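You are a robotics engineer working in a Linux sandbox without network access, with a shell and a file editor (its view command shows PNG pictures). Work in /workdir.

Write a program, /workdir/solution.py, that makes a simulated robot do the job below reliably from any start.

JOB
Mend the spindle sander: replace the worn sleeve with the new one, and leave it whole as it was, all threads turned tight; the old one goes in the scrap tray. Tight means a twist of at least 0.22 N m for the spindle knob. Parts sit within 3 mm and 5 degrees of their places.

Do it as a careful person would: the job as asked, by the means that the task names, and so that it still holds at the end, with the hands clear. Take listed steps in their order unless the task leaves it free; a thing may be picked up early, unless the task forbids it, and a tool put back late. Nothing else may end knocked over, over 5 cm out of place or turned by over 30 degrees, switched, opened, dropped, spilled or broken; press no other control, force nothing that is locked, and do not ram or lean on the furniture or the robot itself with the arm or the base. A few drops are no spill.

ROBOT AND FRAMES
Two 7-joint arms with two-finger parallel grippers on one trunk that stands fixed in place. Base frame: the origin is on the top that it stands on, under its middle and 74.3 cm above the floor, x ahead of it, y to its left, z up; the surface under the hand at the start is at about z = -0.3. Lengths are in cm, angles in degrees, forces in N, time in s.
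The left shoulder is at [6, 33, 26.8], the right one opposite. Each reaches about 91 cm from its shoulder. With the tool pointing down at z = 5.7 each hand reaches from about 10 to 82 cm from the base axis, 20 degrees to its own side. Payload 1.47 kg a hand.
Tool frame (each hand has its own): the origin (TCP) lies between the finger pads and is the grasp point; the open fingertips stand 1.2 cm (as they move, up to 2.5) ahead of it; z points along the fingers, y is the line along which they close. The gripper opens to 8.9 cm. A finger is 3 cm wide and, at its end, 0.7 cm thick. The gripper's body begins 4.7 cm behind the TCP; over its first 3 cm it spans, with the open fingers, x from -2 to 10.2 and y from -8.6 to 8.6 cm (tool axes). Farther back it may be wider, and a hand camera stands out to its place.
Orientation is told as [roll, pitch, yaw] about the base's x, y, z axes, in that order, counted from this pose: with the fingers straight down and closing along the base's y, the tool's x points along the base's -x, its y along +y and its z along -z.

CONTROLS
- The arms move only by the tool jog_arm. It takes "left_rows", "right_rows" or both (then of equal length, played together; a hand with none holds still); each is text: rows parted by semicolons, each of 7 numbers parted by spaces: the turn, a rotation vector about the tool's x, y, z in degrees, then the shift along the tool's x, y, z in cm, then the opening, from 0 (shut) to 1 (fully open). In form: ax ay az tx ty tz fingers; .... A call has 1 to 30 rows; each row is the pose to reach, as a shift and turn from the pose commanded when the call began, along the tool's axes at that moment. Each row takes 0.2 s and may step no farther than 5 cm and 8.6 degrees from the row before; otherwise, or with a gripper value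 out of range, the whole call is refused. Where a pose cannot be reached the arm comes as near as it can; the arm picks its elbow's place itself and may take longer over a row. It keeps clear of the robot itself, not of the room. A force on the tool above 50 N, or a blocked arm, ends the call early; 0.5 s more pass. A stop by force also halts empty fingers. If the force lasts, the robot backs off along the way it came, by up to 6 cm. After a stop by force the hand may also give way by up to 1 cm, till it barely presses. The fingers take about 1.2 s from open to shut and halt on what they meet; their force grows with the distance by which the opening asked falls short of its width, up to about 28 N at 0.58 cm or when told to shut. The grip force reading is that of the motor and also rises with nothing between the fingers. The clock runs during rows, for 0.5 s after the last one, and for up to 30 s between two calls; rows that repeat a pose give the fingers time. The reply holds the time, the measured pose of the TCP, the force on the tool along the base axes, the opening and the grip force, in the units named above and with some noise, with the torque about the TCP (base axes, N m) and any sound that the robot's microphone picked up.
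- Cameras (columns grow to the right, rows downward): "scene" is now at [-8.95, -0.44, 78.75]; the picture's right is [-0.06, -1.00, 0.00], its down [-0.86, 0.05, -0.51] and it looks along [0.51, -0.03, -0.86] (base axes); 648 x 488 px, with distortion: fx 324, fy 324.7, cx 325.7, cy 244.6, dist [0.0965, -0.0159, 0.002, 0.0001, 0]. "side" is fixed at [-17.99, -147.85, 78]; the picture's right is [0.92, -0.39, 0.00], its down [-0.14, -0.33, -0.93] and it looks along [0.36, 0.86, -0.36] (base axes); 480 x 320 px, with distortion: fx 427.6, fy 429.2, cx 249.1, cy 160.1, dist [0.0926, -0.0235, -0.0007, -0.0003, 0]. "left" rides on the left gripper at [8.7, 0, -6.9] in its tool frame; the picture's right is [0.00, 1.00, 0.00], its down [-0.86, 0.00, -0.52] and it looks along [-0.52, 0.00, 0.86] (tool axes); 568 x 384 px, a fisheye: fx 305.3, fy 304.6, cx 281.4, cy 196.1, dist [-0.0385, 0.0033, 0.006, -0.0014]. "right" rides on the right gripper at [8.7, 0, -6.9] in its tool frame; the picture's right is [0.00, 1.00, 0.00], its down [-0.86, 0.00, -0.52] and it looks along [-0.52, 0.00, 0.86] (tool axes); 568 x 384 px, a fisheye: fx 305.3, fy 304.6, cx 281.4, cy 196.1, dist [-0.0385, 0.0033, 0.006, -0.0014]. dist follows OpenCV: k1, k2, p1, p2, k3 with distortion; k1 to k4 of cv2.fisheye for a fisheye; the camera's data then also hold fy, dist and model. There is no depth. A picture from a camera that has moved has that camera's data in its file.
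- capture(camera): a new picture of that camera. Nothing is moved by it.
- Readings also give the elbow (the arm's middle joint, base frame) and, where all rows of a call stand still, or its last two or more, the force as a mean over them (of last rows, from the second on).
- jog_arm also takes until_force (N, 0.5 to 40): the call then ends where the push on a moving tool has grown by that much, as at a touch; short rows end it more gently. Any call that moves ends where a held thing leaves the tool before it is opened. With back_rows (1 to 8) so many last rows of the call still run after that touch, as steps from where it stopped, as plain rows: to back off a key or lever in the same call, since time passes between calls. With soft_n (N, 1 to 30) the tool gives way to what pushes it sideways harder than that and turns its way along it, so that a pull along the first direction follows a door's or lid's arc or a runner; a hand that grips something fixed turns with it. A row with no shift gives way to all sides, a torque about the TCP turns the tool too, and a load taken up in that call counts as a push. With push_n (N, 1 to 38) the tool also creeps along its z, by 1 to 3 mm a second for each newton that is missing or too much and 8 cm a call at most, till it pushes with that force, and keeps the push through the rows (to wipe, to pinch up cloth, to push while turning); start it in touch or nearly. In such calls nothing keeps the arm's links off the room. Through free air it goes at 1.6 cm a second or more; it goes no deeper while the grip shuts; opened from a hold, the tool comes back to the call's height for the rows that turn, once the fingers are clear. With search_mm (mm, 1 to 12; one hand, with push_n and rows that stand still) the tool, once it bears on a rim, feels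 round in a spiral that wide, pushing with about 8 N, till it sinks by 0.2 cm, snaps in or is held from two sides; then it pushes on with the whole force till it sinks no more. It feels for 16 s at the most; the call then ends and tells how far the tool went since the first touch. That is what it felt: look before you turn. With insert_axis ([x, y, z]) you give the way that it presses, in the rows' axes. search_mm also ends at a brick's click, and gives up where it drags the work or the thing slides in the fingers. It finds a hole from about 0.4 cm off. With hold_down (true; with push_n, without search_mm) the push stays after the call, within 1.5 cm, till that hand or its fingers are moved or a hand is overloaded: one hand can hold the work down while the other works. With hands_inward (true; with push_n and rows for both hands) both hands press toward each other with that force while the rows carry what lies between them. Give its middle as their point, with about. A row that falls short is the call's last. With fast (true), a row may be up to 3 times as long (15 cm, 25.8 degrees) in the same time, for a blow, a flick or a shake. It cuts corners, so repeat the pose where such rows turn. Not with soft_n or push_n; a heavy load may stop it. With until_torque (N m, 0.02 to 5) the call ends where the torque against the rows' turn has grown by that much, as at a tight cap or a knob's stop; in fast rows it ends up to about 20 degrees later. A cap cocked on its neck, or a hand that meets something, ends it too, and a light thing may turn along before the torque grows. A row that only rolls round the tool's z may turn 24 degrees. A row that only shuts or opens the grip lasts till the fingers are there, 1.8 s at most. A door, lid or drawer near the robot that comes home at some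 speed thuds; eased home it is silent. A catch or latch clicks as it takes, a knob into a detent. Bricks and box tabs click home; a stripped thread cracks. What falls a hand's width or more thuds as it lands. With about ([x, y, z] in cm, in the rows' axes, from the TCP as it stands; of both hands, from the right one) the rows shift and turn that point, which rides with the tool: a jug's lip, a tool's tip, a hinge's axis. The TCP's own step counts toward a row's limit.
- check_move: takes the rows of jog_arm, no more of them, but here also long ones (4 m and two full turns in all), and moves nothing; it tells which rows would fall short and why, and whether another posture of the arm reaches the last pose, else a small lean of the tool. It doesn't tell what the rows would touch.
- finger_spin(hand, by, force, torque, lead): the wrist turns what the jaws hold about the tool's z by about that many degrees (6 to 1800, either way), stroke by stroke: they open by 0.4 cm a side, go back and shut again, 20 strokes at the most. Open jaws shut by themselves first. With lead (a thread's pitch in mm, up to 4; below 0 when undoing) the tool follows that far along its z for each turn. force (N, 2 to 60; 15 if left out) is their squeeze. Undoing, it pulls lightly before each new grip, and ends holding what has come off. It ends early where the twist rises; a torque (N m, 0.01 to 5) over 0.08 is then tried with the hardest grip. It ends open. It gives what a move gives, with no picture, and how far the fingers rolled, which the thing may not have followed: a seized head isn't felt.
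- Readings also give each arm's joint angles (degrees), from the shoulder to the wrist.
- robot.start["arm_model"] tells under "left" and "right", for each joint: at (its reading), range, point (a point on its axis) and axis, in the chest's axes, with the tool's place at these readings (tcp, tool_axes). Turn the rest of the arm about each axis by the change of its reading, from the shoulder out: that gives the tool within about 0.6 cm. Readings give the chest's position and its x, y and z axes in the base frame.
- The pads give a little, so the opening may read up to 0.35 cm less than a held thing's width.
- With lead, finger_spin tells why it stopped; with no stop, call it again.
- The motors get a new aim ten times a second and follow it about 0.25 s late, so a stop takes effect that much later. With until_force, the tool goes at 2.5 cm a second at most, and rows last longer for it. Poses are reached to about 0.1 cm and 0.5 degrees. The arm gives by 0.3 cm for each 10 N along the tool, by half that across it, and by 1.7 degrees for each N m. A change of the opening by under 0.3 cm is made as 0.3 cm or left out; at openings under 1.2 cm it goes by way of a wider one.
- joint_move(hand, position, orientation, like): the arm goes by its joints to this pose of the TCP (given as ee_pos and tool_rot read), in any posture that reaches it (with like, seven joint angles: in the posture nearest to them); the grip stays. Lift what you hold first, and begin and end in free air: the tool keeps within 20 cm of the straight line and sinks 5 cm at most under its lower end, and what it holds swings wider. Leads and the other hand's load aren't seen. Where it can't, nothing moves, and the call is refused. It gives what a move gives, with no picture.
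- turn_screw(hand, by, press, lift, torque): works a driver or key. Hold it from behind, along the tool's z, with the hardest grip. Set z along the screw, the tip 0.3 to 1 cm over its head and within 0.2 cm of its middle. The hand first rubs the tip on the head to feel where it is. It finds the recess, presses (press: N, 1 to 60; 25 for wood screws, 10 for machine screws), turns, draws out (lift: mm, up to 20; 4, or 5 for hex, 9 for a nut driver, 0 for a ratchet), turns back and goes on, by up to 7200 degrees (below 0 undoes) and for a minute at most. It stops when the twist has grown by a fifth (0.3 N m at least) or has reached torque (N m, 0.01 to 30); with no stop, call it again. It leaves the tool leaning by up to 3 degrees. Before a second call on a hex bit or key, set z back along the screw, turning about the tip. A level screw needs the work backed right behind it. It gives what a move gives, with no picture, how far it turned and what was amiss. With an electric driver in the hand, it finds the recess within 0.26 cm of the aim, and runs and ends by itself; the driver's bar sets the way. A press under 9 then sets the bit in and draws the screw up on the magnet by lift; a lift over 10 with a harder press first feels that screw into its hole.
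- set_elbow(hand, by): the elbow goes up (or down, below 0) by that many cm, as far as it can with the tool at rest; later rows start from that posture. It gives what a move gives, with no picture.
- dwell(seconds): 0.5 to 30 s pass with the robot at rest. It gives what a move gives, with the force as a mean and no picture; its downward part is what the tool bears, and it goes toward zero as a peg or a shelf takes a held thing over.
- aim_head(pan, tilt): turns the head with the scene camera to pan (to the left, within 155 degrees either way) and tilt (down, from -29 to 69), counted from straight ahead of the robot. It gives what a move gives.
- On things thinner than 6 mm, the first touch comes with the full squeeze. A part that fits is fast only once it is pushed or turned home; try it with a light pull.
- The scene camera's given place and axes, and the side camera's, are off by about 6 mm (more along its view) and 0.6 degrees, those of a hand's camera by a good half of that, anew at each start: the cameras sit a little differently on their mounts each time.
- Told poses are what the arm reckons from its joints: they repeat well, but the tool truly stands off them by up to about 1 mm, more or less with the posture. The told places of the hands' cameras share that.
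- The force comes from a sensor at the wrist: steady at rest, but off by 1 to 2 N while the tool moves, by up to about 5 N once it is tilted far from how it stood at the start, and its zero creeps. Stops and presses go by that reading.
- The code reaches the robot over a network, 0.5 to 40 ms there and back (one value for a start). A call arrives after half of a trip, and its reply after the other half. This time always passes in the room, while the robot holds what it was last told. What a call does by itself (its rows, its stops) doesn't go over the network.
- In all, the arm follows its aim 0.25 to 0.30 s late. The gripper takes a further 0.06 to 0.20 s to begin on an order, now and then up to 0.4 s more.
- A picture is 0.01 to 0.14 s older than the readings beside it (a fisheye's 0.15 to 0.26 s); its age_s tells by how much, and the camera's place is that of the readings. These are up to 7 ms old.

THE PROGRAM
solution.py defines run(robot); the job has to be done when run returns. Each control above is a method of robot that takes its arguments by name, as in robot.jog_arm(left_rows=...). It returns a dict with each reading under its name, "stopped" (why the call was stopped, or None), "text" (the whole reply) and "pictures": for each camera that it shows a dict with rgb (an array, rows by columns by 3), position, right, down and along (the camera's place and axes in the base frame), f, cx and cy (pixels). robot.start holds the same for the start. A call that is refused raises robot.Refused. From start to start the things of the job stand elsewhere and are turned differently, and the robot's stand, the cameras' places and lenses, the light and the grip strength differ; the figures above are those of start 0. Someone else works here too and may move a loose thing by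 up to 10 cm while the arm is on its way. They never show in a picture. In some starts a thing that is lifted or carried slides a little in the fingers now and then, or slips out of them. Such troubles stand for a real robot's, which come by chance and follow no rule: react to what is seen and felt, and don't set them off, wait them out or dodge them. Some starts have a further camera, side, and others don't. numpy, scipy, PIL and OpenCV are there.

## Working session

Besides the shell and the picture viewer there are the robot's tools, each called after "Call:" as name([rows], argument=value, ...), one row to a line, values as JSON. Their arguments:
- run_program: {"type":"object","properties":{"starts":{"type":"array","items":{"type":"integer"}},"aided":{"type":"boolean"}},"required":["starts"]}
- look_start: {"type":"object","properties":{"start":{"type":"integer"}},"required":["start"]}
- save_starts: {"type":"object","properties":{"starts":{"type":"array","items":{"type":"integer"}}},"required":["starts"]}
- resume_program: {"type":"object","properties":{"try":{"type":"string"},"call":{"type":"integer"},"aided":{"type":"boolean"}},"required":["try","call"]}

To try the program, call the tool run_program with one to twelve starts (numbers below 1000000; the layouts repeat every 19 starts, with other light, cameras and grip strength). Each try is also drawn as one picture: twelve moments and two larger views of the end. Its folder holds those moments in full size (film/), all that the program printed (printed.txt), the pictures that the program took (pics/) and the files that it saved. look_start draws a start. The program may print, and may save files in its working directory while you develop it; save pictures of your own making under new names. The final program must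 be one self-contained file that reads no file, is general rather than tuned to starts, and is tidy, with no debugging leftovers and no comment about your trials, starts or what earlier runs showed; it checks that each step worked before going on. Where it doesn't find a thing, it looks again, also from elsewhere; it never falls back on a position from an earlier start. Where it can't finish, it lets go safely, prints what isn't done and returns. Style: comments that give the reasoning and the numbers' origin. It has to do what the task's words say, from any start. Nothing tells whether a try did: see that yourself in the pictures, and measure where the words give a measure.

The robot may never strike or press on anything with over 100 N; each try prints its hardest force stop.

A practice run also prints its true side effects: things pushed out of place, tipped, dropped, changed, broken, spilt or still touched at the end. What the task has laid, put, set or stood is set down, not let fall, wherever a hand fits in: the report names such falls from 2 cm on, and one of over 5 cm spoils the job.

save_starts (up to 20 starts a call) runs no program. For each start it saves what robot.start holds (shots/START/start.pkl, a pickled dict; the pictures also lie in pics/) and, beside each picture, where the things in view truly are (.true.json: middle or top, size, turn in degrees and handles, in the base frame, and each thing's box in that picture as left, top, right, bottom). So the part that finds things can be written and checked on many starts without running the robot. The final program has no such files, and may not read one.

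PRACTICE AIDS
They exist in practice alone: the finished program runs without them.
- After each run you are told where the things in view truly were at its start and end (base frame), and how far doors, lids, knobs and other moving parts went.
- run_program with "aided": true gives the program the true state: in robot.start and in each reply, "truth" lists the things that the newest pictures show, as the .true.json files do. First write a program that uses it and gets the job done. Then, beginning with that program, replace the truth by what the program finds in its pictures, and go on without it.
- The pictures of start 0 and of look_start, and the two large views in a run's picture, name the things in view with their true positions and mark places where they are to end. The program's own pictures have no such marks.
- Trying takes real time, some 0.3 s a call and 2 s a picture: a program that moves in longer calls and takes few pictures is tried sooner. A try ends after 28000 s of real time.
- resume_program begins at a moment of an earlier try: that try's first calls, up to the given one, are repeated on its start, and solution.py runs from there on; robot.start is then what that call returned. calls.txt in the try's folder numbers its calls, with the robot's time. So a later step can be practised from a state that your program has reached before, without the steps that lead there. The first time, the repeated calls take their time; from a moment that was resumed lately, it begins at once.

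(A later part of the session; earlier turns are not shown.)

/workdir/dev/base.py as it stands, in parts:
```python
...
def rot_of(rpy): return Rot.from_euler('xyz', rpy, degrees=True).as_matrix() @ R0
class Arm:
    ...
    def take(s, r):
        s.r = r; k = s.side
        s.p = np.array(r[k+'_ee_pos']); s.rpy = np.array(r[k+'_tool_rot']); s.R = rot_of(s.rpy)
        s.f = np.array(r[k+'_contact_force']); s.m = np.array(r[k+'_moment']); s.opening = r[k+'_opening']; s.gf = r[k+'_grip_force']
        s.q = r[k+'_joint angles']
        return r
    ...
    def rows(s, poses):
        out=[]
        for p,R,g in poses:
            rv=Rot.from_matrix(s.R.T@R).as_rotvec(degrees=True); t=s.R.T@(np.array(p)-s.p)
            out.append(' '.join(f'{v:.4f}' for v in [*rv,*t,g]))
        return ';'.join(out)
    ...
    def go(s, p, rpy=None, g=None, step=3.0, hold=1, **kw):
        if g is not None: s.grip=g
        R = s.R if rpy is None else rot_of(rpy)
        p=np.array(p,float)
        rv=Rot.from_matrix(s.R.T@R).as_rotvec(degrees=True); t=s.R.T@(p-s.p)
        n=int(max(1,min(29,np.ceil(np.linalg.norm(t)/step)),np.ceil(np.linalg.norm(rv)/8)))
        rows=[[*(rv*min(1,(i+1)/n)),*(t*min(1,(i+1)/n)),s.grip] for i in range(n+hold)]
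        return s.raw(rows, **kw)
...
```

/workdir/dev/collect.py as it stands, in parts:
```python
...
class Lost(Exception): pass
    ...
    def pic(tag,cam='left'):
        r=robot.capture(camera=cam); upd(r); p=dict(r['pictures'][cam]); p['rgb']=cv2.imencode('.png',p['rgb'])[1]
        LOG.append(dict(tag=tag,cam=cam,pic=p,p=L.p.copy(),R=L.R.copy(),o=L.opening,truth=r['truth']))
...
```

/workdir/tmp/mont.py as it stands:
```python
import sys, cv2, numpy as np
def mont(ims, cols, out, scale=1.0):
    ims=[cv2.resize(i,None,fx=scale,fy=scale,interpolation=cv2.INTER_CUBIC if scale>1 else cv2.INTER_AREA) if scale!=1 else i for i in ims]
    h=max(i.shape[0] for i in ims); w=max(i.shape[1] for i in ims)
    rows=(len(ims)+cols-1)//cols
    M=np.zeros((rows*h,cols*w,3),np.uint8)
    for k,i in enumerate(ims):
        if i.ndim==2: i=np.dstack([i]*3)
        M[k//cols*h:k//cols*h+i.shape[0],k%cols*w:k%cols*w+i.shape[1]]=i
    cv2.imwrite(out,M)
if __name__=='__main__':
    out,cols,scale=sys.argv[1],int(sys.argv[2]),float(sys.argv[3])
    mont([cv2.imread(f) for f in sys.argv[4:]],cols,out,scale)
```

Call:
run_program(starts=[1], aided=true)

```text
start 1: the program ran to its end; ended at 8 s after 37 calls; force stops 0; side effects: none; picture: runs/012_start1/film.png
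truly, at the start (base frame, cm): new sleeve middle [17.1, 27.2, 3.2], turned -20.0 degrees; drum washer middle [22.2, 4.1, 12.0], turned -87.0 degrees; spindle knob middle [22.2, 4.0, 13.7], turned -87.0 degrees; worn sleeve middle [22.2, 4.1, 7.8], turned -87.0 degrees; scrap tray top [23.2, -17.8, -0.2], turned -87.0 degrees; leaflet middle [43.6, -21.1, 12.6], turned -85.0 degrees; pale diagonal middle [31.1, 46.1, 1.3], turned -87.0 degrees; pale diagonal middle [26.6, 45.9, 1.3], turned -87.0 degrees; pale diagonal middle [22.1, 45.7, 1.3], turned -87.0 degrees; diagonal holder middle [24.3, 45.8, 0.2], turned -87.0 degrees; pale diagonal middle [17.6, 45.5, 1.3], turned -87.0 degrees
truly, at the end (base frame, cm): new sleeve middle [17.1, 27.2, 3.2], turned -20.0 degrees; drum washer middle [22.2, 4.1, 12.0], turned -87.0 degrees; spindle knob middle [22.2, 4.0, 13.7], turned -87.0 degrees; worn sleeve middle [22.2, 4.1, 7.8], turned -87.0 degrees; scrap tray top [23.2, -17.8, -0.2], turned -87.0 degrees; scrap tray middle [23.2, -17.8, 1.4], turned -87.0 degrees; leaflet middle [43.6, -21.1, 12.6], turned -85.0 degrees; pale diagonal middle [26.6, 45.9, 1.3], turned -87.0 degrees; pale diagonal middle [22.1, 45.7, 1.3], turned -87.0 degrees; pale diagonal middle [31.1, 46.1, 1.3], turned -87.0 degrees; pale diagonal middle [17.6, 45.5, 1.3], turned -87.0 degrees; diagonal holder middle [24.3, 45.8, 0.2], turned -87.0 degrees
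 0, 'foot_top_z': [12.5, 15.0]}, {'name': 'worn sleeve', 'centre': [22.2, 4.1, 7.8], 'size': [4.2, 4.2, 7.6], 'yaw': -87.0, 'tilt': 0, 'foot_top_z': [4.0, 11.6]}, {'name': 'scrap tray', 'top': [23.2, -17.8, -0.2], 'size': [12.4, 13.4], 'yaw': -87.0}, {'name': 'scrap tray', 'centre': [23.2, -17.8, 1.4], 'size': [13.0, 14.0, 4.0], 'yaw': -87.0, 'tilt': 0, 'foot_top_z': [-0.6, 3.4]}, {'name': 'leaflet', 'centre': [43.6, -21.1, 12.6], 'size': [42.0, 19.3, 26.5], 'yaw': -85.0, 'tilt': 0, 'foot_top_z': [-0.6, 25.9]}, {'name': 'pale diagonal', 'centre': [26.6, 45.9, 1.3], 'size': [6.4, 0.6, 1.8], 'yaw': -87.0, 'tilt': 0, 'foot_top_z': [0.4, 2.2]}, {'name': 'pale diagonal', 'centre': [22.1, 45.7, 1.3], 'size': [6.4, 0.6, 1.8], 'yaw': -87.0, 'tilt': 0, 'foot_top_z': [0.4, 2.2]}, {'name': 'pale diagonal', 'centre': [31.1, 46.1, 1.3], 'size': [6.4, 0.6, 1.8], 'yaw': -87.0, 'tilt': 0, 'foot_top_z': [0.4, 2.2]}, {'name': 'pale diagonal', 'centre': [17.6, 45.5, 1.3], 'size': [6.4, 0.6, 1.8], 'yaw': -87.0, 'tilt': 0, 'foot_top_z': [0.4, 2.2]}, {'name': 'diagonal holder', 'centre': [24.3, 45.8, 0.2], 'size': [8.4, 18.0, 1.6], 'yaw': -87.0, 'tilt': 0, 'foot_top_z': [-0.6, 1.0]}], 'pictures': {}}
[17.1, 27.2] [(-20, 'left hand would fall short: '), (0, 'left hand would fall short: '), (45, 'left hand would fall short: '), (90, 'left hand would fall short: '), (135, 'left hand would fall short: '), (180, 'left hand would fall short: '), (220, 'left hand would fall short: ')]
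[17.5, 20] [(-20, 'left hand would fall short: '), (0, 'left hand would fall short: '), (45, 'left hand would fall short: '), (90, 'left hand would fall short: '), (135, 'left hand would fall short: '), (180, 'left hand would fall short: '), (220, 'left hand would fall short: ')]
[14, 14] [(-20, 'every row is in reach'), (0, 'every row is in reach'), (45, 'every row is in reach'), (90, 'every row is in reach'), (135, 'every row is in reach'), (180, 'every row is in reach'), (220, 'every row is in reach')]
[21, 30] [(-20, 'left hand would fall short: '), (0, 'left hand would fall short: '), (45, 'left hand would fall short: '), (90, 'left hand would fall short: '), (135, 'left hand would fall short: '), (180, 'left hand would fall short: '), (220, 'left hand would fall short: ')]
[14, 0] [(-20, 'every row is in reach'), (0, 'every row is in reach'), (45, 'every row is in reach'), (90, 'every row is in reach'), (135, 'every row is in reach'), (180, 'every row is in reach'), (220, 'every row is in reach')]
```

```bash
cd /workdir; cut -c1-700 runs/012_start1/printed.txt | head -5; cat > dev/e9.py <<'E'
def run(robot):
    L,R=Arm(robot,'left'),Arm(robot,'right')
    R.go([20,-58,36],[0,0,-45]); L.take(R.r)
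    L.go([30,10,26],[0,0,45])
    f=open('reach.txt','w')
    for ang in (-75,-45,-15,15):
      for d in (16,18,19,20,21,22,24,66,70,74,78):
        p=np.array([6,33])+d*np.array([np.cos(np.radians(ang)),np.sin(np.radians(ang))])
        out=[]
        for dy in (0,45,90,180):
            Rm=rot_of([0,0,ang+dy+(0 if dy else 25)]);Rh=rot_of([0,0,(45+ang+dy)/2])
            s=''
            for z in (34,24,7,2):
                r=robot.check_move(left_rows=L.rows([(L.p,Rh,0.7),(L.p,Rm,0.7),([*p,z],Rm,0.7)]))
                s+='.' if r['text'].startswith('every') else 'X'
                print(ang,d,dy,z,r['text'],file=f)
            out.append(s)
        print(ang,d,*out)
E
cat dev/base.py dev/e9.py > solution.py
```

```text
park           t=4.8 p=[ 19.93 -58.03  35.98] rpy=[  0.    0.1 -45.3] f=[ 0.2  0.2 -0.3] m=[-0.03  0.02  0.  ] o=8.88 gf=0.0 q7=-162.2 stop= []
[0.8, -51.4, -35.1, 125.5, -27.1, 99.2, -162.2]
[47.7, -34.0, 1.0, 142.2, 0.7, 71.8, -86.7]
{'stopped': None, 'text': "left hand would fall short: row 2, 3, 4 (row 2: the arm would meet the robot's body; short by 4.2 cm and 0.0 degrees; no clear posture reaches the last pose from here; it does with the tool turned by [10.0, 28.0, 0.0] degrees about the base axes)", 'left hand would fall short': "row 2, 3, 4 (row 2: the arm would meet the robot's body; short by 4.2 cm and 0.0 degrees; no clear posture reaches the last pose from here; it does with the tool turned by [10.0, 28.0, 0.0] degrees about the base axes)", 'truth': [{'name': 'new sleeve', 'centre': [17.1, 27.2, 3.2], 'size': [4.2, 4.2, 7.6], 'yaw': -20.0, 'tilt': 0, 'foot_top_z': [-0.6, 7.0]}, {'name': 'drum washer', 'centre'
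{'stopped': None, 'text': "left hand would fall short: row 3, 4 (row 3: the arm would meet the robot's body; short by 7.5 cm and 0.0 degrees; no clear posture reaches the last pose from here; it does with the tool turned by [-11.0, 11.0, 0.0] degrees about the base axes)", 'left hand would fall short': "row 3, 4 (row 3: the arm would meet the robot's body; short by 7.5 cm and 0.0 degrees; no clear posture reaches the last pose from here; it does with the tool turned by [-11.0, 11.0, 0.0] degrees about the base axes)", 'truth': [{'name': 'new sleeve', 'centre': [17.1, 27.2, 3.2], 'size': [4.2, 4.2, 7.6], 'yaw': -20.0, 'tilt': 0, 'foot_top_z': [-0.6, 7.0]}, {'name': 'drum washer', 'centre': [2
```

Call:
run_program(starts=[1], aided=true)

```text
start 1: the program ran to its end; ended at 25 s after 706 calls; force stops 0; side effects: none; picture: runs/013_start1/film.png
truly, at the start (base frame, cm): new sleeve middle [17.1, 27.2, 3.2], turned -20.0 degrees; drum washer middle [22.2, 4.1, 12.0], turned -87.0 degrees; spindle knob middle [22.2, 4.0, 13.7], turned -87.0 degrees; worn sleeve middle [22.2, 4.1, 7.8], turned -87.0 degrees; scrap tray top [23.2, -17.8, -0.2], turned -87.0 degrees; leaflet middle [43.6, -21.1, 12.6], turned -85.0 degrees; pale diagonal middle [31.1, 46.1, 1.3], turned -87.0 degrees; pale diagonal middle [26.6, 45.9, 1.3], turned -87.0 degrees; pale diagonal middle [22.1, 45.7, 1.3], turned -87.0 degrees; diagonal holder middle [24.3, 45.8, 0.2], turned -87.0 degrees; pale diagonal middle [17.6, 45.5, 1.3], turned -87.0 degrees
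truly, at the end (base frame, cm): new sleeve middle [17.1, 27.2, 3.2], turned -20.0 degrees; drum washer middle [22.2, 4.1, 12.0], turned -87.0 degrees; spindle knob middle [22.2, 4.0, 13.7], turned -87.0 degrees; worn sleeve middle [22.2, 4.1, 7.8], turned -87.0 degrees; scrap tray top [23.2, -17.8, -0.2], turned -87.0 degrees; leaflet middle [43.6, -21.1, 12.6], turned -85.0 degrees; scrap tray middle [23.2, -17.8, 1.4], turned -87.0 degrees; pale diagonal middle [26.6, 45.9, 1.3], turned -87.0 degrees; pale diagonal middle [31.1, 46.1, 1.3], turned -87.0 degrees; pale diagonal middle [22.1, 45.7, 1.3], turned -87.0 degrees; diagonal holder middle [24.3, 45.8, 0.2], turned -87.0 degrees
-75 16 ..XX ...X ...X ...X
-75 18 .... .... .... ....
-75 19 .... .... .... ....
-75 20 .... .... .... ....
-75 21 .... .... .... ....
-75 22 .... .... .... ....
-75 24 .... .... .... ....
-75 66 X... X... X.XX X...
-75 70 XX.. XX.. XX.. XX..
-75 74 XXXX XXXX XXXX XXXX
-75 78 XXXX XXXX XXXX XXXX
-45 16 ...X ...X ...X ...X
-45 18 .... .... .... ....
-45 19 .... .... .... ....
-45 20 .... .... .... ....
-45 21 .... .... .... ....
-45 22 .... .... .... ....
-45 24 .... .... .... ....
-45 66 X... X... X... X...
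-45 70 XX.. XX.. XX.. XX..
-45 74 XXXX XXXX XXXX XXXX
-45 78 XXXX XXXX XXXX XXXX
-15 16 ...X ...X ...X ...X
-15 18 .... .... .... ....
-15 19 .... .... .... ....
-15 20 .... .... .... ....
-15 21 .... .... .... ....
-15 22 .... .... .... ....
-15 24 .... .... .... ....
-15 66 X... X... X... X...
-15 70 XX.. XX.. XX.. XX..
-15 74 XXXX XXXX XXXX XXXX
-15 78 XXXX XXXX XXXX XXXX
15 16 ..XX ...X ...X ...X
15 18 .... .... .... ....
15 19 .... .... .... ....
15 20 .... .... .... ....
15 21 .... .... .... ....
15 22 .... .... .... ....
15 24 .... .... .... ....
15 66 X... X... X... X...
15 70 XX.. XX.. XX.. XX..
15 74 XXXX XXXX XXXX XXXX
15 78 XXXX XXXX XXXX XXXX
```

```bash
cd /workdir
(cat dev/base.py dev/collect.py; cat <<'E'
_f=open('log.txt','w'); _p=print
def print(*a,**k): _p(*a,file=_f,flush=True,**k)
E
) > solution.py
```

```text
(no output)
```

Call:
run_program(starts=[4,5,6,7,8,9,10,11,13,14,15,16], aided=true)

```text
start 4: the program ran to its end; ended at 244 s after 174 calls; force stops 0; side effects: none; picture: runs/014_start4/film.png
truly, at the start (base frame, cm): new sleeve middle [40.3, 11.1, 3.4], turned 23.0 degrees; drum washer middle [25.8, 0.9, 12.2], turned -97.0 degrees; spindle knob middle [25.8, 0.8, 13.9], turned -97.0 degrees; worn sleeve middle [25.8, 0.9, 8.0], turned -97.0 degrees; scrap tray top [23.1, -20.9, 0.0], turned -97.0 degrees; leaflet middle [45.8, -28.0, 12.8], turned -100.0 degrees; pale diagonal middle [41.5, 40.8, 1.5], turned -97.0 degrees; scrap tray middle [23.1, -20.9, 1.6], turned -97.0 degrees; pale diagonal middle [37.0, 41.4, 1.5], turned -97.0 degrees
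truly, at the end (base frame, cm): new sleeve middle [25.8, 0.9, 8.0], turned 23.0 degrees; drum washer middle [25.8, 0.9, 12.2], turned -93.0 degrees; spindle knob middle [23.4, 23.4, 0.8], turned -117.0 degrees; worn sleeve middle [23.1, -20.9, 3.8], turned -97.0 degrees; scrap tray top [23.1, -20.9, 0.0], turned -97.0 degrees; leaflet middle [45.8, -28.0, 12.8], turned -100.0 degrees; scrap tray middle [23.1, -20.9, 1.6], turned -97.0 degrees

start 5: the program ran to its end; ended at 241 s after 174 calls; force stops 0; side effects: none; picture: runs/014_start5/film.png
truly, at the start (base frame, cm): new sleeve middle [25.2, 20.8, 3.4], turned -116.0 degrees; drum washer middle [34.5, -0.3, 12.2], turned -86.0 degrees; spindle knob middle [34.5, -0.5, 13.9], turned -86.0 degrees; worn sleeve middle [34.5, -0.3, 8.0], turned -86.0 degrees; scrap tray top [36.0, -22.3, 0.0], turned -86.0 degrees; scrap tray middle [36.0, -22.3, 1.6], turned -86.0 degrees; leaflet middle [58.6, -19.1, 12.8], turned -81.0 degrees
truly, at the end (base frame, cm): new sleeve middle [34.5, -0.3, 8.0], turned -117.0 degrees; drum washer middle [34.6, -0.3, 12.2], turned -87.0 degrees; spindle knob middle [34.4, -0.4, 14.6], turned -116.0 degrees; worn sleeve middle [36.0, -22.2, 3.8], turned -86.0 degrees; scrap tray top [36.0, -22.3, 0.0], turned -86.0 degrees; scrap tray middle [36.0, -22.3, 1.6], turned -86.0 degrees; leaflet middle [58.6, -19.1, 12.8], turned -81.0 degrees

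start 6: the program ran to its end; ended at 263 s after 176 calls; force stops 0; side effects: none; picture: runs/014_start6/film.png
truly, at the start (base frame, cm): new sleeve middle [43.1, 21.3, 3.3], turned -65.0 degrees; drum washer middle [28.0, 9.8, 12.1], turned -89.0 degrees; spindle knob middle [28.0, 9.6, 13.8], turned -89.0 degrees; worn sleeve middle [28.0, 9.8, 7.9], turned -89.0 degrees; scrap tray top [28.4, -12.2, -0.1], turned -89.0 degrees; leaflet middle [54.3, -16.4, 12.7], turned -84.0 degrees; scrap tray middle [28.4, -12.2, 1.5], turned -89.0 degrees
truly, at the end (base frame, cm): new sleeve middle [28.0, 9.7, 7.9], turned -65.0 degrees; drum washer middle [28.0, 9.8, 12.1], turned -90.0 degrees; spindle knob middle [28.0, 9.6, 14.5], turned -117.0 degrees; worn sleeve middle [28.5, -12.2, 3.7], turned -88.0 degrees; scrap tray top [28.4, -12.2, -0.1], turned -89.0 degrees; scrap tray middle [28.4, -12.2, 1.5], turned -89.0 degrees; leaflet middle [54.3, -16.4, 12.7], turned -84.0 degrees

start 7: the program ran to its end; ended at 234 s after 174 calls; force stops 0; side effects: none; picture: runs/014_start7/film.png
truly, at the start (base frame, cm): new sleeve middle [20.6, 17.7, 3.4], turned -16.0 degrees; drum washer middle [32.2, 0.0, 12.2], turned -87.0 degrees; spindle knob middle [32.2, -0.1, 13.9], turned -87.0 degrees; worn sleeve middle [32.2, 0.0, 8.0], turned -87.0 degrees; scrap tray top [33.2, -22.0, 0.0], turned -87.0 degrees; leaflet middle [57.4, -12.5, 12.8], turned -84.0 degrees; scrap tray middle [33.2, -22.0, 1.6], turned -87.0 degrees
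truly, at the end (base frame, cm): new sleeve middle [32.2, 0.0, 8.0], turned -15.0 degrees; drum washer middle [32.3, -0.1, 12.2], turned -89.0 degrees; spindle knob middle [32.2, -0.1, 14.5], turned -117.0 degrees; worn sleeve middle [33.1, -22.0, 3.8], turned -87.0 degrees; scrap tray top [33.2, -22.0, 0.0], turned -87.0 degrees; leaflet middle [57.4, -12.5, 12.8], turned -84.0 degrees; scrap tray middle [33.2, -22.0, 1.6], turned -87.0 degrees

start 8: the program ran to its end; ended at 244 s after 174 calls; force stops 0; side effects: none; picture: runs/014_start8/film.png
truly, at the start (base frame, cm): new sleeve middle [44.4, 21.7, 2.8], turned -131.0 degrees; drum washer middle [22.9, 9.4, 11.7], turned -91.0 degrees; spindle knob middle [22.9, 9.2, 13.4], turned -91.0 degrees; worn sleeve middle [22.9, 9.4, 7.4], turned -91.0 degrees; scrap tray top [22.5, -12.6, -0.6], turned -91.0 degrees; leaflet middle [48.3, -8.3, 12.3], turned -83.0 degrees; pale diagonal middle [34.4, 50.7, 0.9], turned -91.0 degrees; pale diagonal middle [29.9, 50.7, 0.9], turned -91.0 degrees; pale diagonal middle [25.4, 50.8, 0.9], turned -91.0 degrees; diagonal holder middle [27.6, 50.8, -0.2], turned -91.0 degrees; pale diagonal middle [20.9, 50.9, 0.9], turned -91.0 degrees; scrap tray middle [22.5, -12.6, 1.0], turned -91.0 degrees
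truly, at the end (base frame, cm): rubber drum middle [22.9, 9.3, 7.4], turned -91.0 degrees; new sleeve middle [22.9, 9.3, 7.4], turned -131.0 degrees; drum washer middle [32.9, 23.6, -0.5], turned -91.0 degrees; spindle knob middle [22.8, 9.2, 14.0], turned -117.0 degrees; worn sleeve middle [22.5, -12.6, 3.2], turned -92.0 degrees; scrap tray top [22.5, -12.6, -0.6], turned -91.0 degrees; scrap tray middle [22.5, -12.6, 1.0], turned -91.0 degrees; leaflet middle [48.3, -8.3, 12.3], turned -83.0 degrees

start 9: the program ran to its end; ended at 242 s after 174 calls; force stops 0; side effects: none; picture: runs/014_start9/film.png
truly, at the start (base frame, cm): new sleeve middle [27.1, 20.2, 3.4], turned -10.0 degrees; drum washer middle [26.7, 4.7, 12.2], turned -97.0 degrees; spindle knob middle [26.7, 4.6, 13.9], turned -97.0 degrees; worn sleeve middle [26.7, 4.7, 8.0], turned -97.0 degrees; scrap tray top [24.1, -17.1, 0.0], turned -97.0 degrees; leaflet middle [47.5, -16.4, 12.8], turned -103.0 degrees; scrap tray middle [24.1, -17.1, 1.6], turned -97.0 degrees
truly, at the end (base frame, cm): new sleeve middle [26.7, 4.7, 8.0], turned -11.0 degrees; drum washer middle [26.7, 4.6, 12.2], turned -96.0 degrees; spindle knob middle [26.7, 4.6, 14.6], turned -117.0 degrees; worn sleeve middle [24.2, -17.1, 3.8], turned -97.0 degrees; scrap tray top [24.1, -17.1, 0.0], turned -97.0 degrees; scrap tray middle [24.1, -17.1, 1.6], turned -97.0 degrees; leaflet middle [47.5, -16.4, 12.8], turned -103.0 degrees

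start 10: the program ran to its end; ended at 246 s after 174 calls; force stops 0; side effects: none; picture: runs/014_start10/film.png
truly, at the start (base frame, cm): new sleeve middle [35.3, 30.2, 2.9], turned 118.0 degrees; drum washer middle [33.0, 13.1, 11.7], turned -89.0 degrees; spindle knob middle [33.0, 13.0, 13.4], turned -89.0 degrees; worn sleeve middle [33.0, 13.1, 7.5], turned -89.0 degrees; scrap tray top [33.5, -8.9, -0.5], turned -89.0 degrees; leaflet middle [60.3, -7.5, 12.4], turned -85.0 degrees; scrap tray middle [33.5, -8.9, 1.1], turned -89.0 degrees; pale diagonal middle [38.3, 54.8, 1.0], turned -89.0 degrees; pale diagonal middle [33.8, 54.7, 1.0], turned -89.0 degrees; pale diagonal middle [42.8, 54.9, 1.0], turned -89.0 degrees; pale diagonal middle [29.3, 54.6, 1.0], turned -89.0 degrees; diagonal holder middle [36.0, 54.7, -0.1], turned -89.0 degrees
truly, at the end (base frame, cm): new sleeve middle [33.0, 13.1, 7.5], turned 119.0 degrees; drum washer middle [33.0, 13.1, 11.7], turned -90.0 degrees; spindle knob middle [32.9, 13.0, 14.1], turned -117.0 degrees; worn sleeve middle [33.5, -8.9, 3.3], turned -89.0 degrees; scrap tray top [33.5, -8.9, -0.5], turned -89.0 degrees; scrap tray middle [33.5, -8.9, 1.1], turned -89.0 degrees; leaflet middle [60.3, -7.5, 12.4], turned -85.0 degrees

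start 11: the program ran to its end; ended at 243 s after 174 calls; force stops 0; side effects: none; picture: runs/014_start11/film.png
truly, at the start (base frame, cm): new sleeve middle [21.5, 20.9, 3.2], turned 107.0 degrees; drum washer middle [28.2, 4.8, 12.1], turned -91.0 degrees; spindle knob middle [28.2, 4.6, 13.8], turned -91.0 degrees; worn sleeve middle [28.2, 4.8, 7.8], turned -91.0 degrees; scrap tray top [27.8, -17.2, -0.2], turned -91.0 degrees; leaflet middle [55.1, -12.8, 12.7], turned -86.0 degrees; scrap tray middle [27.8, -17.2, 1.4], turned -91.0 degrees
truly, at the end (base frame, cm): rubber drum middle [28.2, 4.7, 7.8], turned -91.0 degrees; new sleeve middle [28.2, 4.7, 7.8], turned 107.0 degrees; drum washer middle [47.7, 27.5, -0.1], turned -91.0 degrees; spindle knob middle [28.2, 4.6, 14.4], turned -116.0 degrees; worn sleeve middle [27.8, -17.2, 3.6], turned -91.0 degrees; scrap tray top [27.8, -17.2, -0.2], turned -91.0 degrees; scrap tray middle [27.8, -17.2, 1.4], turned -91.0 degrees; leaflet middle [55.1, -12.8, 12.7], turned -86.0 degrees

start 13: the program ran to its end; ended at 241 s after 174 calls; force stops 0; side effects: none; picture: runs/014_start13/film.png
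truly, at the start (base frame, cm): new sleeve middle [31.8, 21.7, 3.1], turned -7.0 degrees; drum washer middle [26.0, 7.4, 11.9], turned -88.0 degrees; spindle knob middle [26.0, 7.2, 13.6], turned -88.0 degrees; worn sleeve middle [26.0, 7.4, 7.7], turned -88.0 degrees; scrap tray top [26.7, -14.6, -0.3], turned -88.0 degrees; leaflet middle [49.6, -10.4, 12.5], turned -88.0 degrees; scrap tray middle [26.7, -14.6, 1.3], turned -88.0 degrees; pale diagonal middle [35.5, 49.2, 1.2], turned -88.0 degrees; pale diagonal middle [31.0, 49.0, 1.2], turned -88.0 degrees; pale diagonal middle [26.5, 48.9, 1.2], turned -88.0 degrees; diagonal holder middle [28.8, 49.0, 0.1], turned -88.0 degrees; pale diagonal middle [22.0, 48.8, 1.2], turned -88.0 degrees
truly, at the end (base frame, cm): new sleeve middle [26.0, 7.3, 7.7], turned -10.0 degrees; drum washer middle [26.1, 7.4, 11.9], turned -89.0 degrees; spindle knob middle [26.0, 7.2, 14.3], turned -117.0 degrees; worn sleeve middle [26.8, -14.6, 3.5], turned -87.0 degrees; scrap tray top [26.7, -14.6, -0.3], turned -88.0 degrees; scrap tray middle [26.7, -14.6, 1.3], turned -88.0 degrees; leaflet middle [49.6, -10.4, 12.5], turned -88.0 degrees

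start 14: the program ran to its end; ended at 241 s after 174 calls; force stops 0; side effects: none; picture: runs/014_start14/film.png
truly, at the start (base frame, cm): new sleeve middle [20.8, 20.3, 2.9], turned -68.0 degrees; drum washer middle [24.0, -0.3, 11.7], turned -91.0 degrees; spindle knob middle [24.0, -0.4, 13.4], turned -91.0 degrees; worn sleeve middle [24.0, -0.3, 7.5], turned -91.0 degrees; scrap tray top [23.7, -22.3, -0.5], turned -91.0 degrees; leaflet middle [48.6, -24.0, 12.4], turned -100.0 degrees; scrap tray middle [23.7, -22.3, 1.1], turned -91.0 degrees
truly, at the end (base frame, cm): new sleeve middle [24.0, -0.4, 7.5], turned -77.0 degrees; drum washer middle [24.0, -0.4, 11.8], turned -90.0 degrees; spindle knob middle [23.9, -0.4, 14.1], turned -117.0 degrees; worn sleeve middle [23.7, -22.3, 3.3], turned -90.0 degrees; scrap tray top [23.8, -22.3, -0.5], turned -91.0 degrees; scrap tray middle [23.8, -22.3, 1.1], turned -91.0 degrees; leaflet middle [48.6, -24.0, 12.4], turned -100.0 degrees

start 15: the program ran to its end; ended at 249 s after 174 calls; force stops 0; side effects: none; picture: runs/014_start15/film.png
truly, at the start (base frame, cm): new sleeve middle [27.8, 20.5, 2.8], turned 56.0 degrees; drum washer middle [27.6, 3.1, 11.7], turned -92.0 degrees; spindle knob middle [27.6, 3.0, 13.4], turned -92.0 degrees; worn sleeve middle [27.6, 3.1, 7.4], turned -92.0 degrees; scrap tray top [26.8, -18.9, -0.6], turned -92.0 degrees; leaflet middle [49.3, -16.3, 12.3], turned -99.0 degrees; scrap tray middle [26.8, -18.9, 1.0], turned -92.0 degrees; pale diagonal middle [39.8, 44.2, 0.9], turned -92.0 degrees; pale diagonal middle [35.3, 44.4, 0.9], turned -92.0 degrees; pale diagonal middle [30.8, 44.5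, 0.9], turned -92.0 degrees; diagonal holder middle [33.1, 44.5, -0.2], turned -92.0 degrees; pale diagonal middle [26.3, 44.7, 0.9], turned -92.0 degrees
truly, at the end (base frame, cm): new sleeve middle [27.6, 3.1, 7.4], turned 57.0 degrees; drum washer middle [27.6, 3.1, 11.7], turned -91.0 degrees; spindle knob middle [27.5, 3.0, 14.0], turned -117.0 degrees; worn sleeve middle [26.8, -19.0, 3.2], turned -92.0 degrees; scrap tray top [26.8, -18.9, -0.6], turned -92.0 degrees; scrap tray middle [26.8, -18.9, 1.0], turned -92.0 degrees; leaflet middle [49.3, -16.3, 12.3], turned -99.0 degrees

start 16: the program ran to its end; ended at 248 s after 176 calls; force stops 0; side effects: none; picture: runs/014_start16/film.png
truly, at the start (base frame, cm): new sleeve middle [36.6, 5.0, 3.1], turned 69.0 degrees; drum washer middle [26.7, -7.3, 11.9], turned -93.0 degrees; spindle knob middle [26.7, -7.5, 13.6], turned -93.0 degrees; worn sleeve middle [26.7, -7.3, 7.7], turned -93.0 degrees; scrap tray top [25.7, -29.3, -0.3], turned -93.0 degrees; leaflet middle [46.2, -36.2, 12.5], turned -96.0 degrees; scrap tray middle [25.7, -29.3, 1.3], turned -93.0 degrees
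truly, at the end (base frame, cm): new sleeve middle [26.8, -7.4, 7.7], turned 69.0 degrees; drum washer middle [26.7, -7.3, 11.9], turned -92.0 degrees; spindle knob middle [26.7, -7.5, 14.2], turned -117.0 degrees; worn sleeve middle [26.3, -21.1, 4.7], turned -126.0 degrees; scrap tray top [25.7, -29.3, -0.3], turned -93.0 degrees; scrap tray middle [25.7, -29.3, 1.3], turned -93.0 degrees; leaflet middle [46.2, -36.2, 12.5], turned -96.0 degrees
```

```bash
cd /workdir; df -h . | tail -1; grep -h touch runs/014*/log.txt | tr '\n' ' '; grep -h "free after" runs/014*/log.txt | cut -c1-13 | sort | uniq -c; python3 - <<'E'
import glob,re,numpy as np
for f in sorted(glob.glob('runs/014*/log.txt')):
    last=None
    for l in open(f):
        m=re.match(r'\s+held (\w+ \w+) \[(.*?)\] (\d+) (\S+) (\S+)',l)
        if m:
            v=np.array(m[2].split(),float)
            if last is None and (abs(v[0])>0.25 or float(m[4])<3): print(f[9:16],'at grip',l.strip())
            elif last is not None and (np.abs(v-last[0]).max()>0.17 or abs(int(m[3])-last[1])>1) and float(m[4])>3: print(f[9:16],last,l.strip())
            last=(v,int(m[3]))
        else:
            last=None
            if re.match('LOST|MOVED|  search|   now|tipped',l): print(f[9:16],l.strip()[:260])
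E
```

```text
/dev/vda        252G  2.1G   80G   3% /
touch 18.03 touch 18.05 touch 18.01 touch 18.03 touch 18.05 touch 18.03 touch 18.03 touch 18.01 touch 18.04 touch 18.09 touch 18.11 touch 17.99      12 free after 7 
start10 (array([0.21, 0.16, 1.97]), 0) held spindle knob [-0.04  0.11  1.73] 0 3.66 27.8
start10 (array([0.  , 0.01, 1.96]), 0) held drum washer [0.05 0.02 2.32] 0 4.62 27.2
start11 at grip held drum washer [-8.81  0.82  1.88] 0 0.0 21.3
start16 (array([0.24, 0.08, 1.92]), 0) held spindle knob [0.08 0.03 1.54] 0 3.68 28.2
start16 search 15.71
start4/ at grip held spindle knob [-2.98  6.43  1.91] 0 0.0 22.5
start6/ (array([0.22, 0.14, 2.  ]), 0) held spindle knob [0.   0.1  1.72] 1 3.68 27.8
start6/ (array([0.  , 0.1 , 1.72]), 1) held spindle knob [-0.04  0.13  1.49] 0 3.68 27.9
start6/ (array([0.12, 0.03, 1.87]), 0) held drum washer [ 0.07 -0.07  2.37] 0 4.64 27.3
start6/ search 0.47
start6/ (array([ 0.05, -0.04,  1.99]), 0) held drum washer [-0.06 -0.02  2.57] 0 4.64 26.9
start7/ (array([-0.11,  0.02,  3.31]), 0) held worn sleeve [-0.12 -0.01  3.5 ] 1 4.13 5.7
start8/ at grip held drum washer [-0.18 -2.47  2.9 ] 0 0.0 15.5
```

```bash
cd /workdir
grep -n -B4 -A2 search runs/014_start16/log.txt; python3 -c "
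import pickle
for e in pickle.load(open('runs/014_start16/log.pkl','rb')):
    if 'worn' in e['tag']: print(e['tag'],e['p'])
"
```

```text
13-  held worn sleeve [ 0.01 -0.01  3.36] 0 4.09 6.9
14-  held worn sleeve [0.02 0.   3.49] 0 4.03 5.7
15-  held worn sleeve [-0.02  0.    3.43] 0 4.03 6.4
16-  held worn sleeve [ 0.02 -0.05  3.44] 1 4.03 5.5
17:  search 15.71
18-put worn sleeve ([26.3, -21.1, 4.7], -126.0, 64)
19-  held new sleeve [-0.06 -0.05  3.39] 0 4.09 7.1
far worn sleeve [26.73 -7.34 21.23]
near worn sleeve [26.75 -7.23 17.97]
held worn sleeve [26.69 -7.29 11.06]
held worn sleeve [26.73 -7.29 22.19]
held worn sleeve [ 26.29 -17.7   22.23]
held worn sleeve [ 26.27 -17.73  22.14]
put worn sleeve [ 26.32 -17.82  19.15]
```

View /workdir/runs/014_start16/film.png

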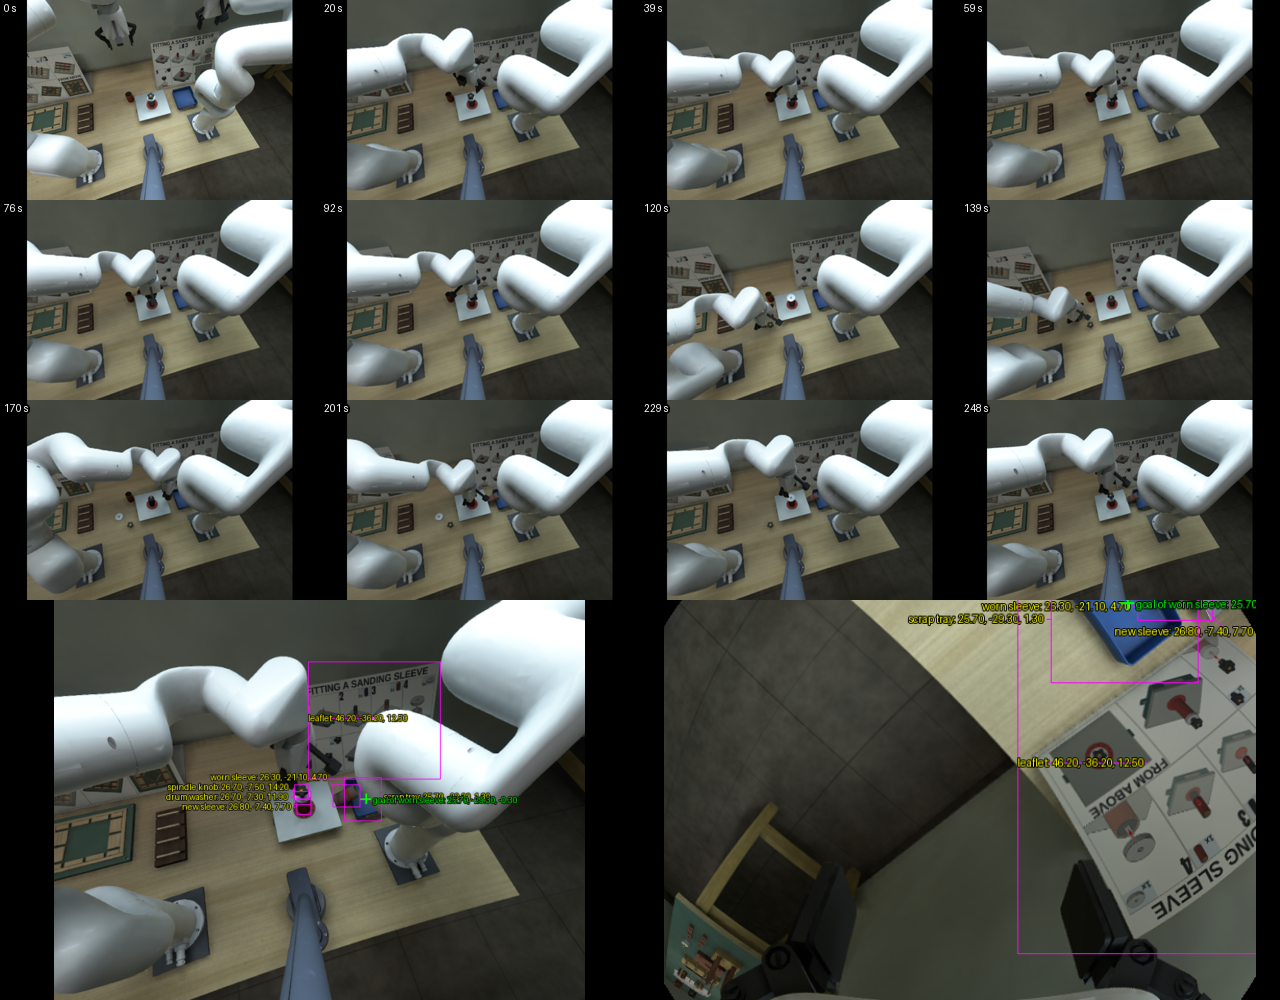

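```bash
cd /workdir
cat > dev/data.py <<'E'
import pickle,glob,cv2,numpy as np,sys
sys.path.insert(0,'/workdir/tmp')
from mont import mont
def runs(pat='01[14]'): return sorted(glob.glob(f'/workdir/runs/{pat}_start*/log.pkl'))
def load(f):
    L=pickle.load(open(f,'rb'))
    for e in L:
        if 'pic' in e: e['pic']['rgb']=cv2.imdecode(e['pic']['rgb'],1)
        e['T']={t['name']:t for t in e.get('truth') or [] if 'centre' in t}
    return L
def proj(pic,P):
    A=np.array([pic['right'],pic['down'],pic['along']]); q=(np.asarray(P,float)-pic['position'])@A.T
    x,y=q[...,0]/q[...,2],q[...,1]/q[...,2]; k=pic['dist']; r=np.hypot(x,y)+1e-9
    if pic['model']=='fisheye':
        t=np.arctan(r); s=t*(1+k[0]*t**2+k[1]*t**4+k[2]*t**6+k[3]*t**8)/r; x,y=x*s,y*s
    else:
        s=1+k[0]*r**2+k[1]*r**4; x,y=x*s+2*k[2]*x*y+k[3]*(r*r+2*x*x),y*s+k[2]*(r*r+2*y*y)+2*k[3]*x*y
    return np.stack([pic['f']*x+pic['cx'],pic['fy']*y+pic['cy']],-1)
def rect(pic,c,z,half,n):
    g=np.linspace(-half,half,n); X,Y=np.meshgrid(c[0]-g,c[1]-g,indexing='ij')
    uv=proj(pic,np.stack([X,Y,X*0+z],-1)).astype(np.float32)
    return cv2.remap(pic['rgb'],uv[...,0],uv[...,1],cv2.INTER_CUBIC)
E
cat > tmp/t1.py <<'E'
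import sys; sys.path.insert(0,'dev')
from data import *
L=load('runs/014_start13/log.pkl'); ims=[]
def grid(im,half,step):
    im=np.clip(255*(im[...,::-1]/220.)**0.6,0,255).astype(np.uint8).copy(); n=im.shape[0]
    for v in np.arange(-np.floor(half/step)*step,half,step):
        k=int(round((v+half)/2/half*(n-1))); im[k,::4]=(0,255,0); im[::4,k]=(0,255,0)
    return im
e=L[0]; w=e['T']['drum washer']; z0=w['foot_top_z'][0]-12.2
ims.append(grid(rect(e['pic'],w['centre'],z0+4.6,12,600),12,2))
ims.append(grid(rect(L[1]['pic'],w['centre'],z0+4.6,4.5,600),4.5,1))
ims.append(grid(rect(L[1]['pic'],w['centre'],z0+15.6,2.5,600),2.5,.5))
e=[e for e in L if e['tag']=='near spindle knob'][0]; k=e['T']['spindle knob']; print(k)
a=np.radians(k['yaw']); c=np.array(k['centre'][:2])-.14*np.array([np.cos(a),np.sin(a)])
ims.append(grid(rect(e['pic'],c,z0+2.5,2.5,600),2.5,.5))
e=[e for e in L if e['tag']=='held spindle knob'][1]; k=e['T']['spindle knob']
ims.append(grid(rect(e['pic'],k['centre'],k['foot_top_z'][0],4,600),4,.5))
e=[e for e in L if e['tag']=='near new sleeve'][0]; k=e['T']['new sleeve']
ims.append(grid(rect(e['pic'],k['centre'],z0+7.6,2.5,600),2.5,.5))
mont(ims,3,'tmp/m.png')
for f in runs(): p=load(f)[0]['pic']; print(p['rgb'].shape,p['f'],p['model'],end='; ')
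E
python3 tmp/t1.py
```

```text
{'name': 'spindle knob', 'centre': [40.0, 29.2, 0.5], 'size': [3.7, 3.8, 2.5], 'yaw': -117.0, 'tilt': 0, 'foot_top_z': [-0.7, 1.8]}
(384, 568, 3) 305.3 fisheye; (384, 568, 3) 305.3 fisheye; (384, 568, 3) 305.3 fisheye; (384, 568, 3) 305.3 fisheye; (384, 568, 3) 305.3 fisheye; (384, 568, 3) 305.3 fisheye; (384, 568, 3) 305.3 fisheye; (384, 568, 3) 305.3 fisheye; (384, 568, 3) 305.3 fisheye; (384, 568, 3) 305.3 fisheye; (384, 568, 3) 305.3 fisheye; (384, 568, 3) 305.3 fisheye; (384, 568, 3) 305.3 fisheye; (384, 568, 3) 305.3 fisheye; (384, 568, 3) 305.3 fisheye; 
```

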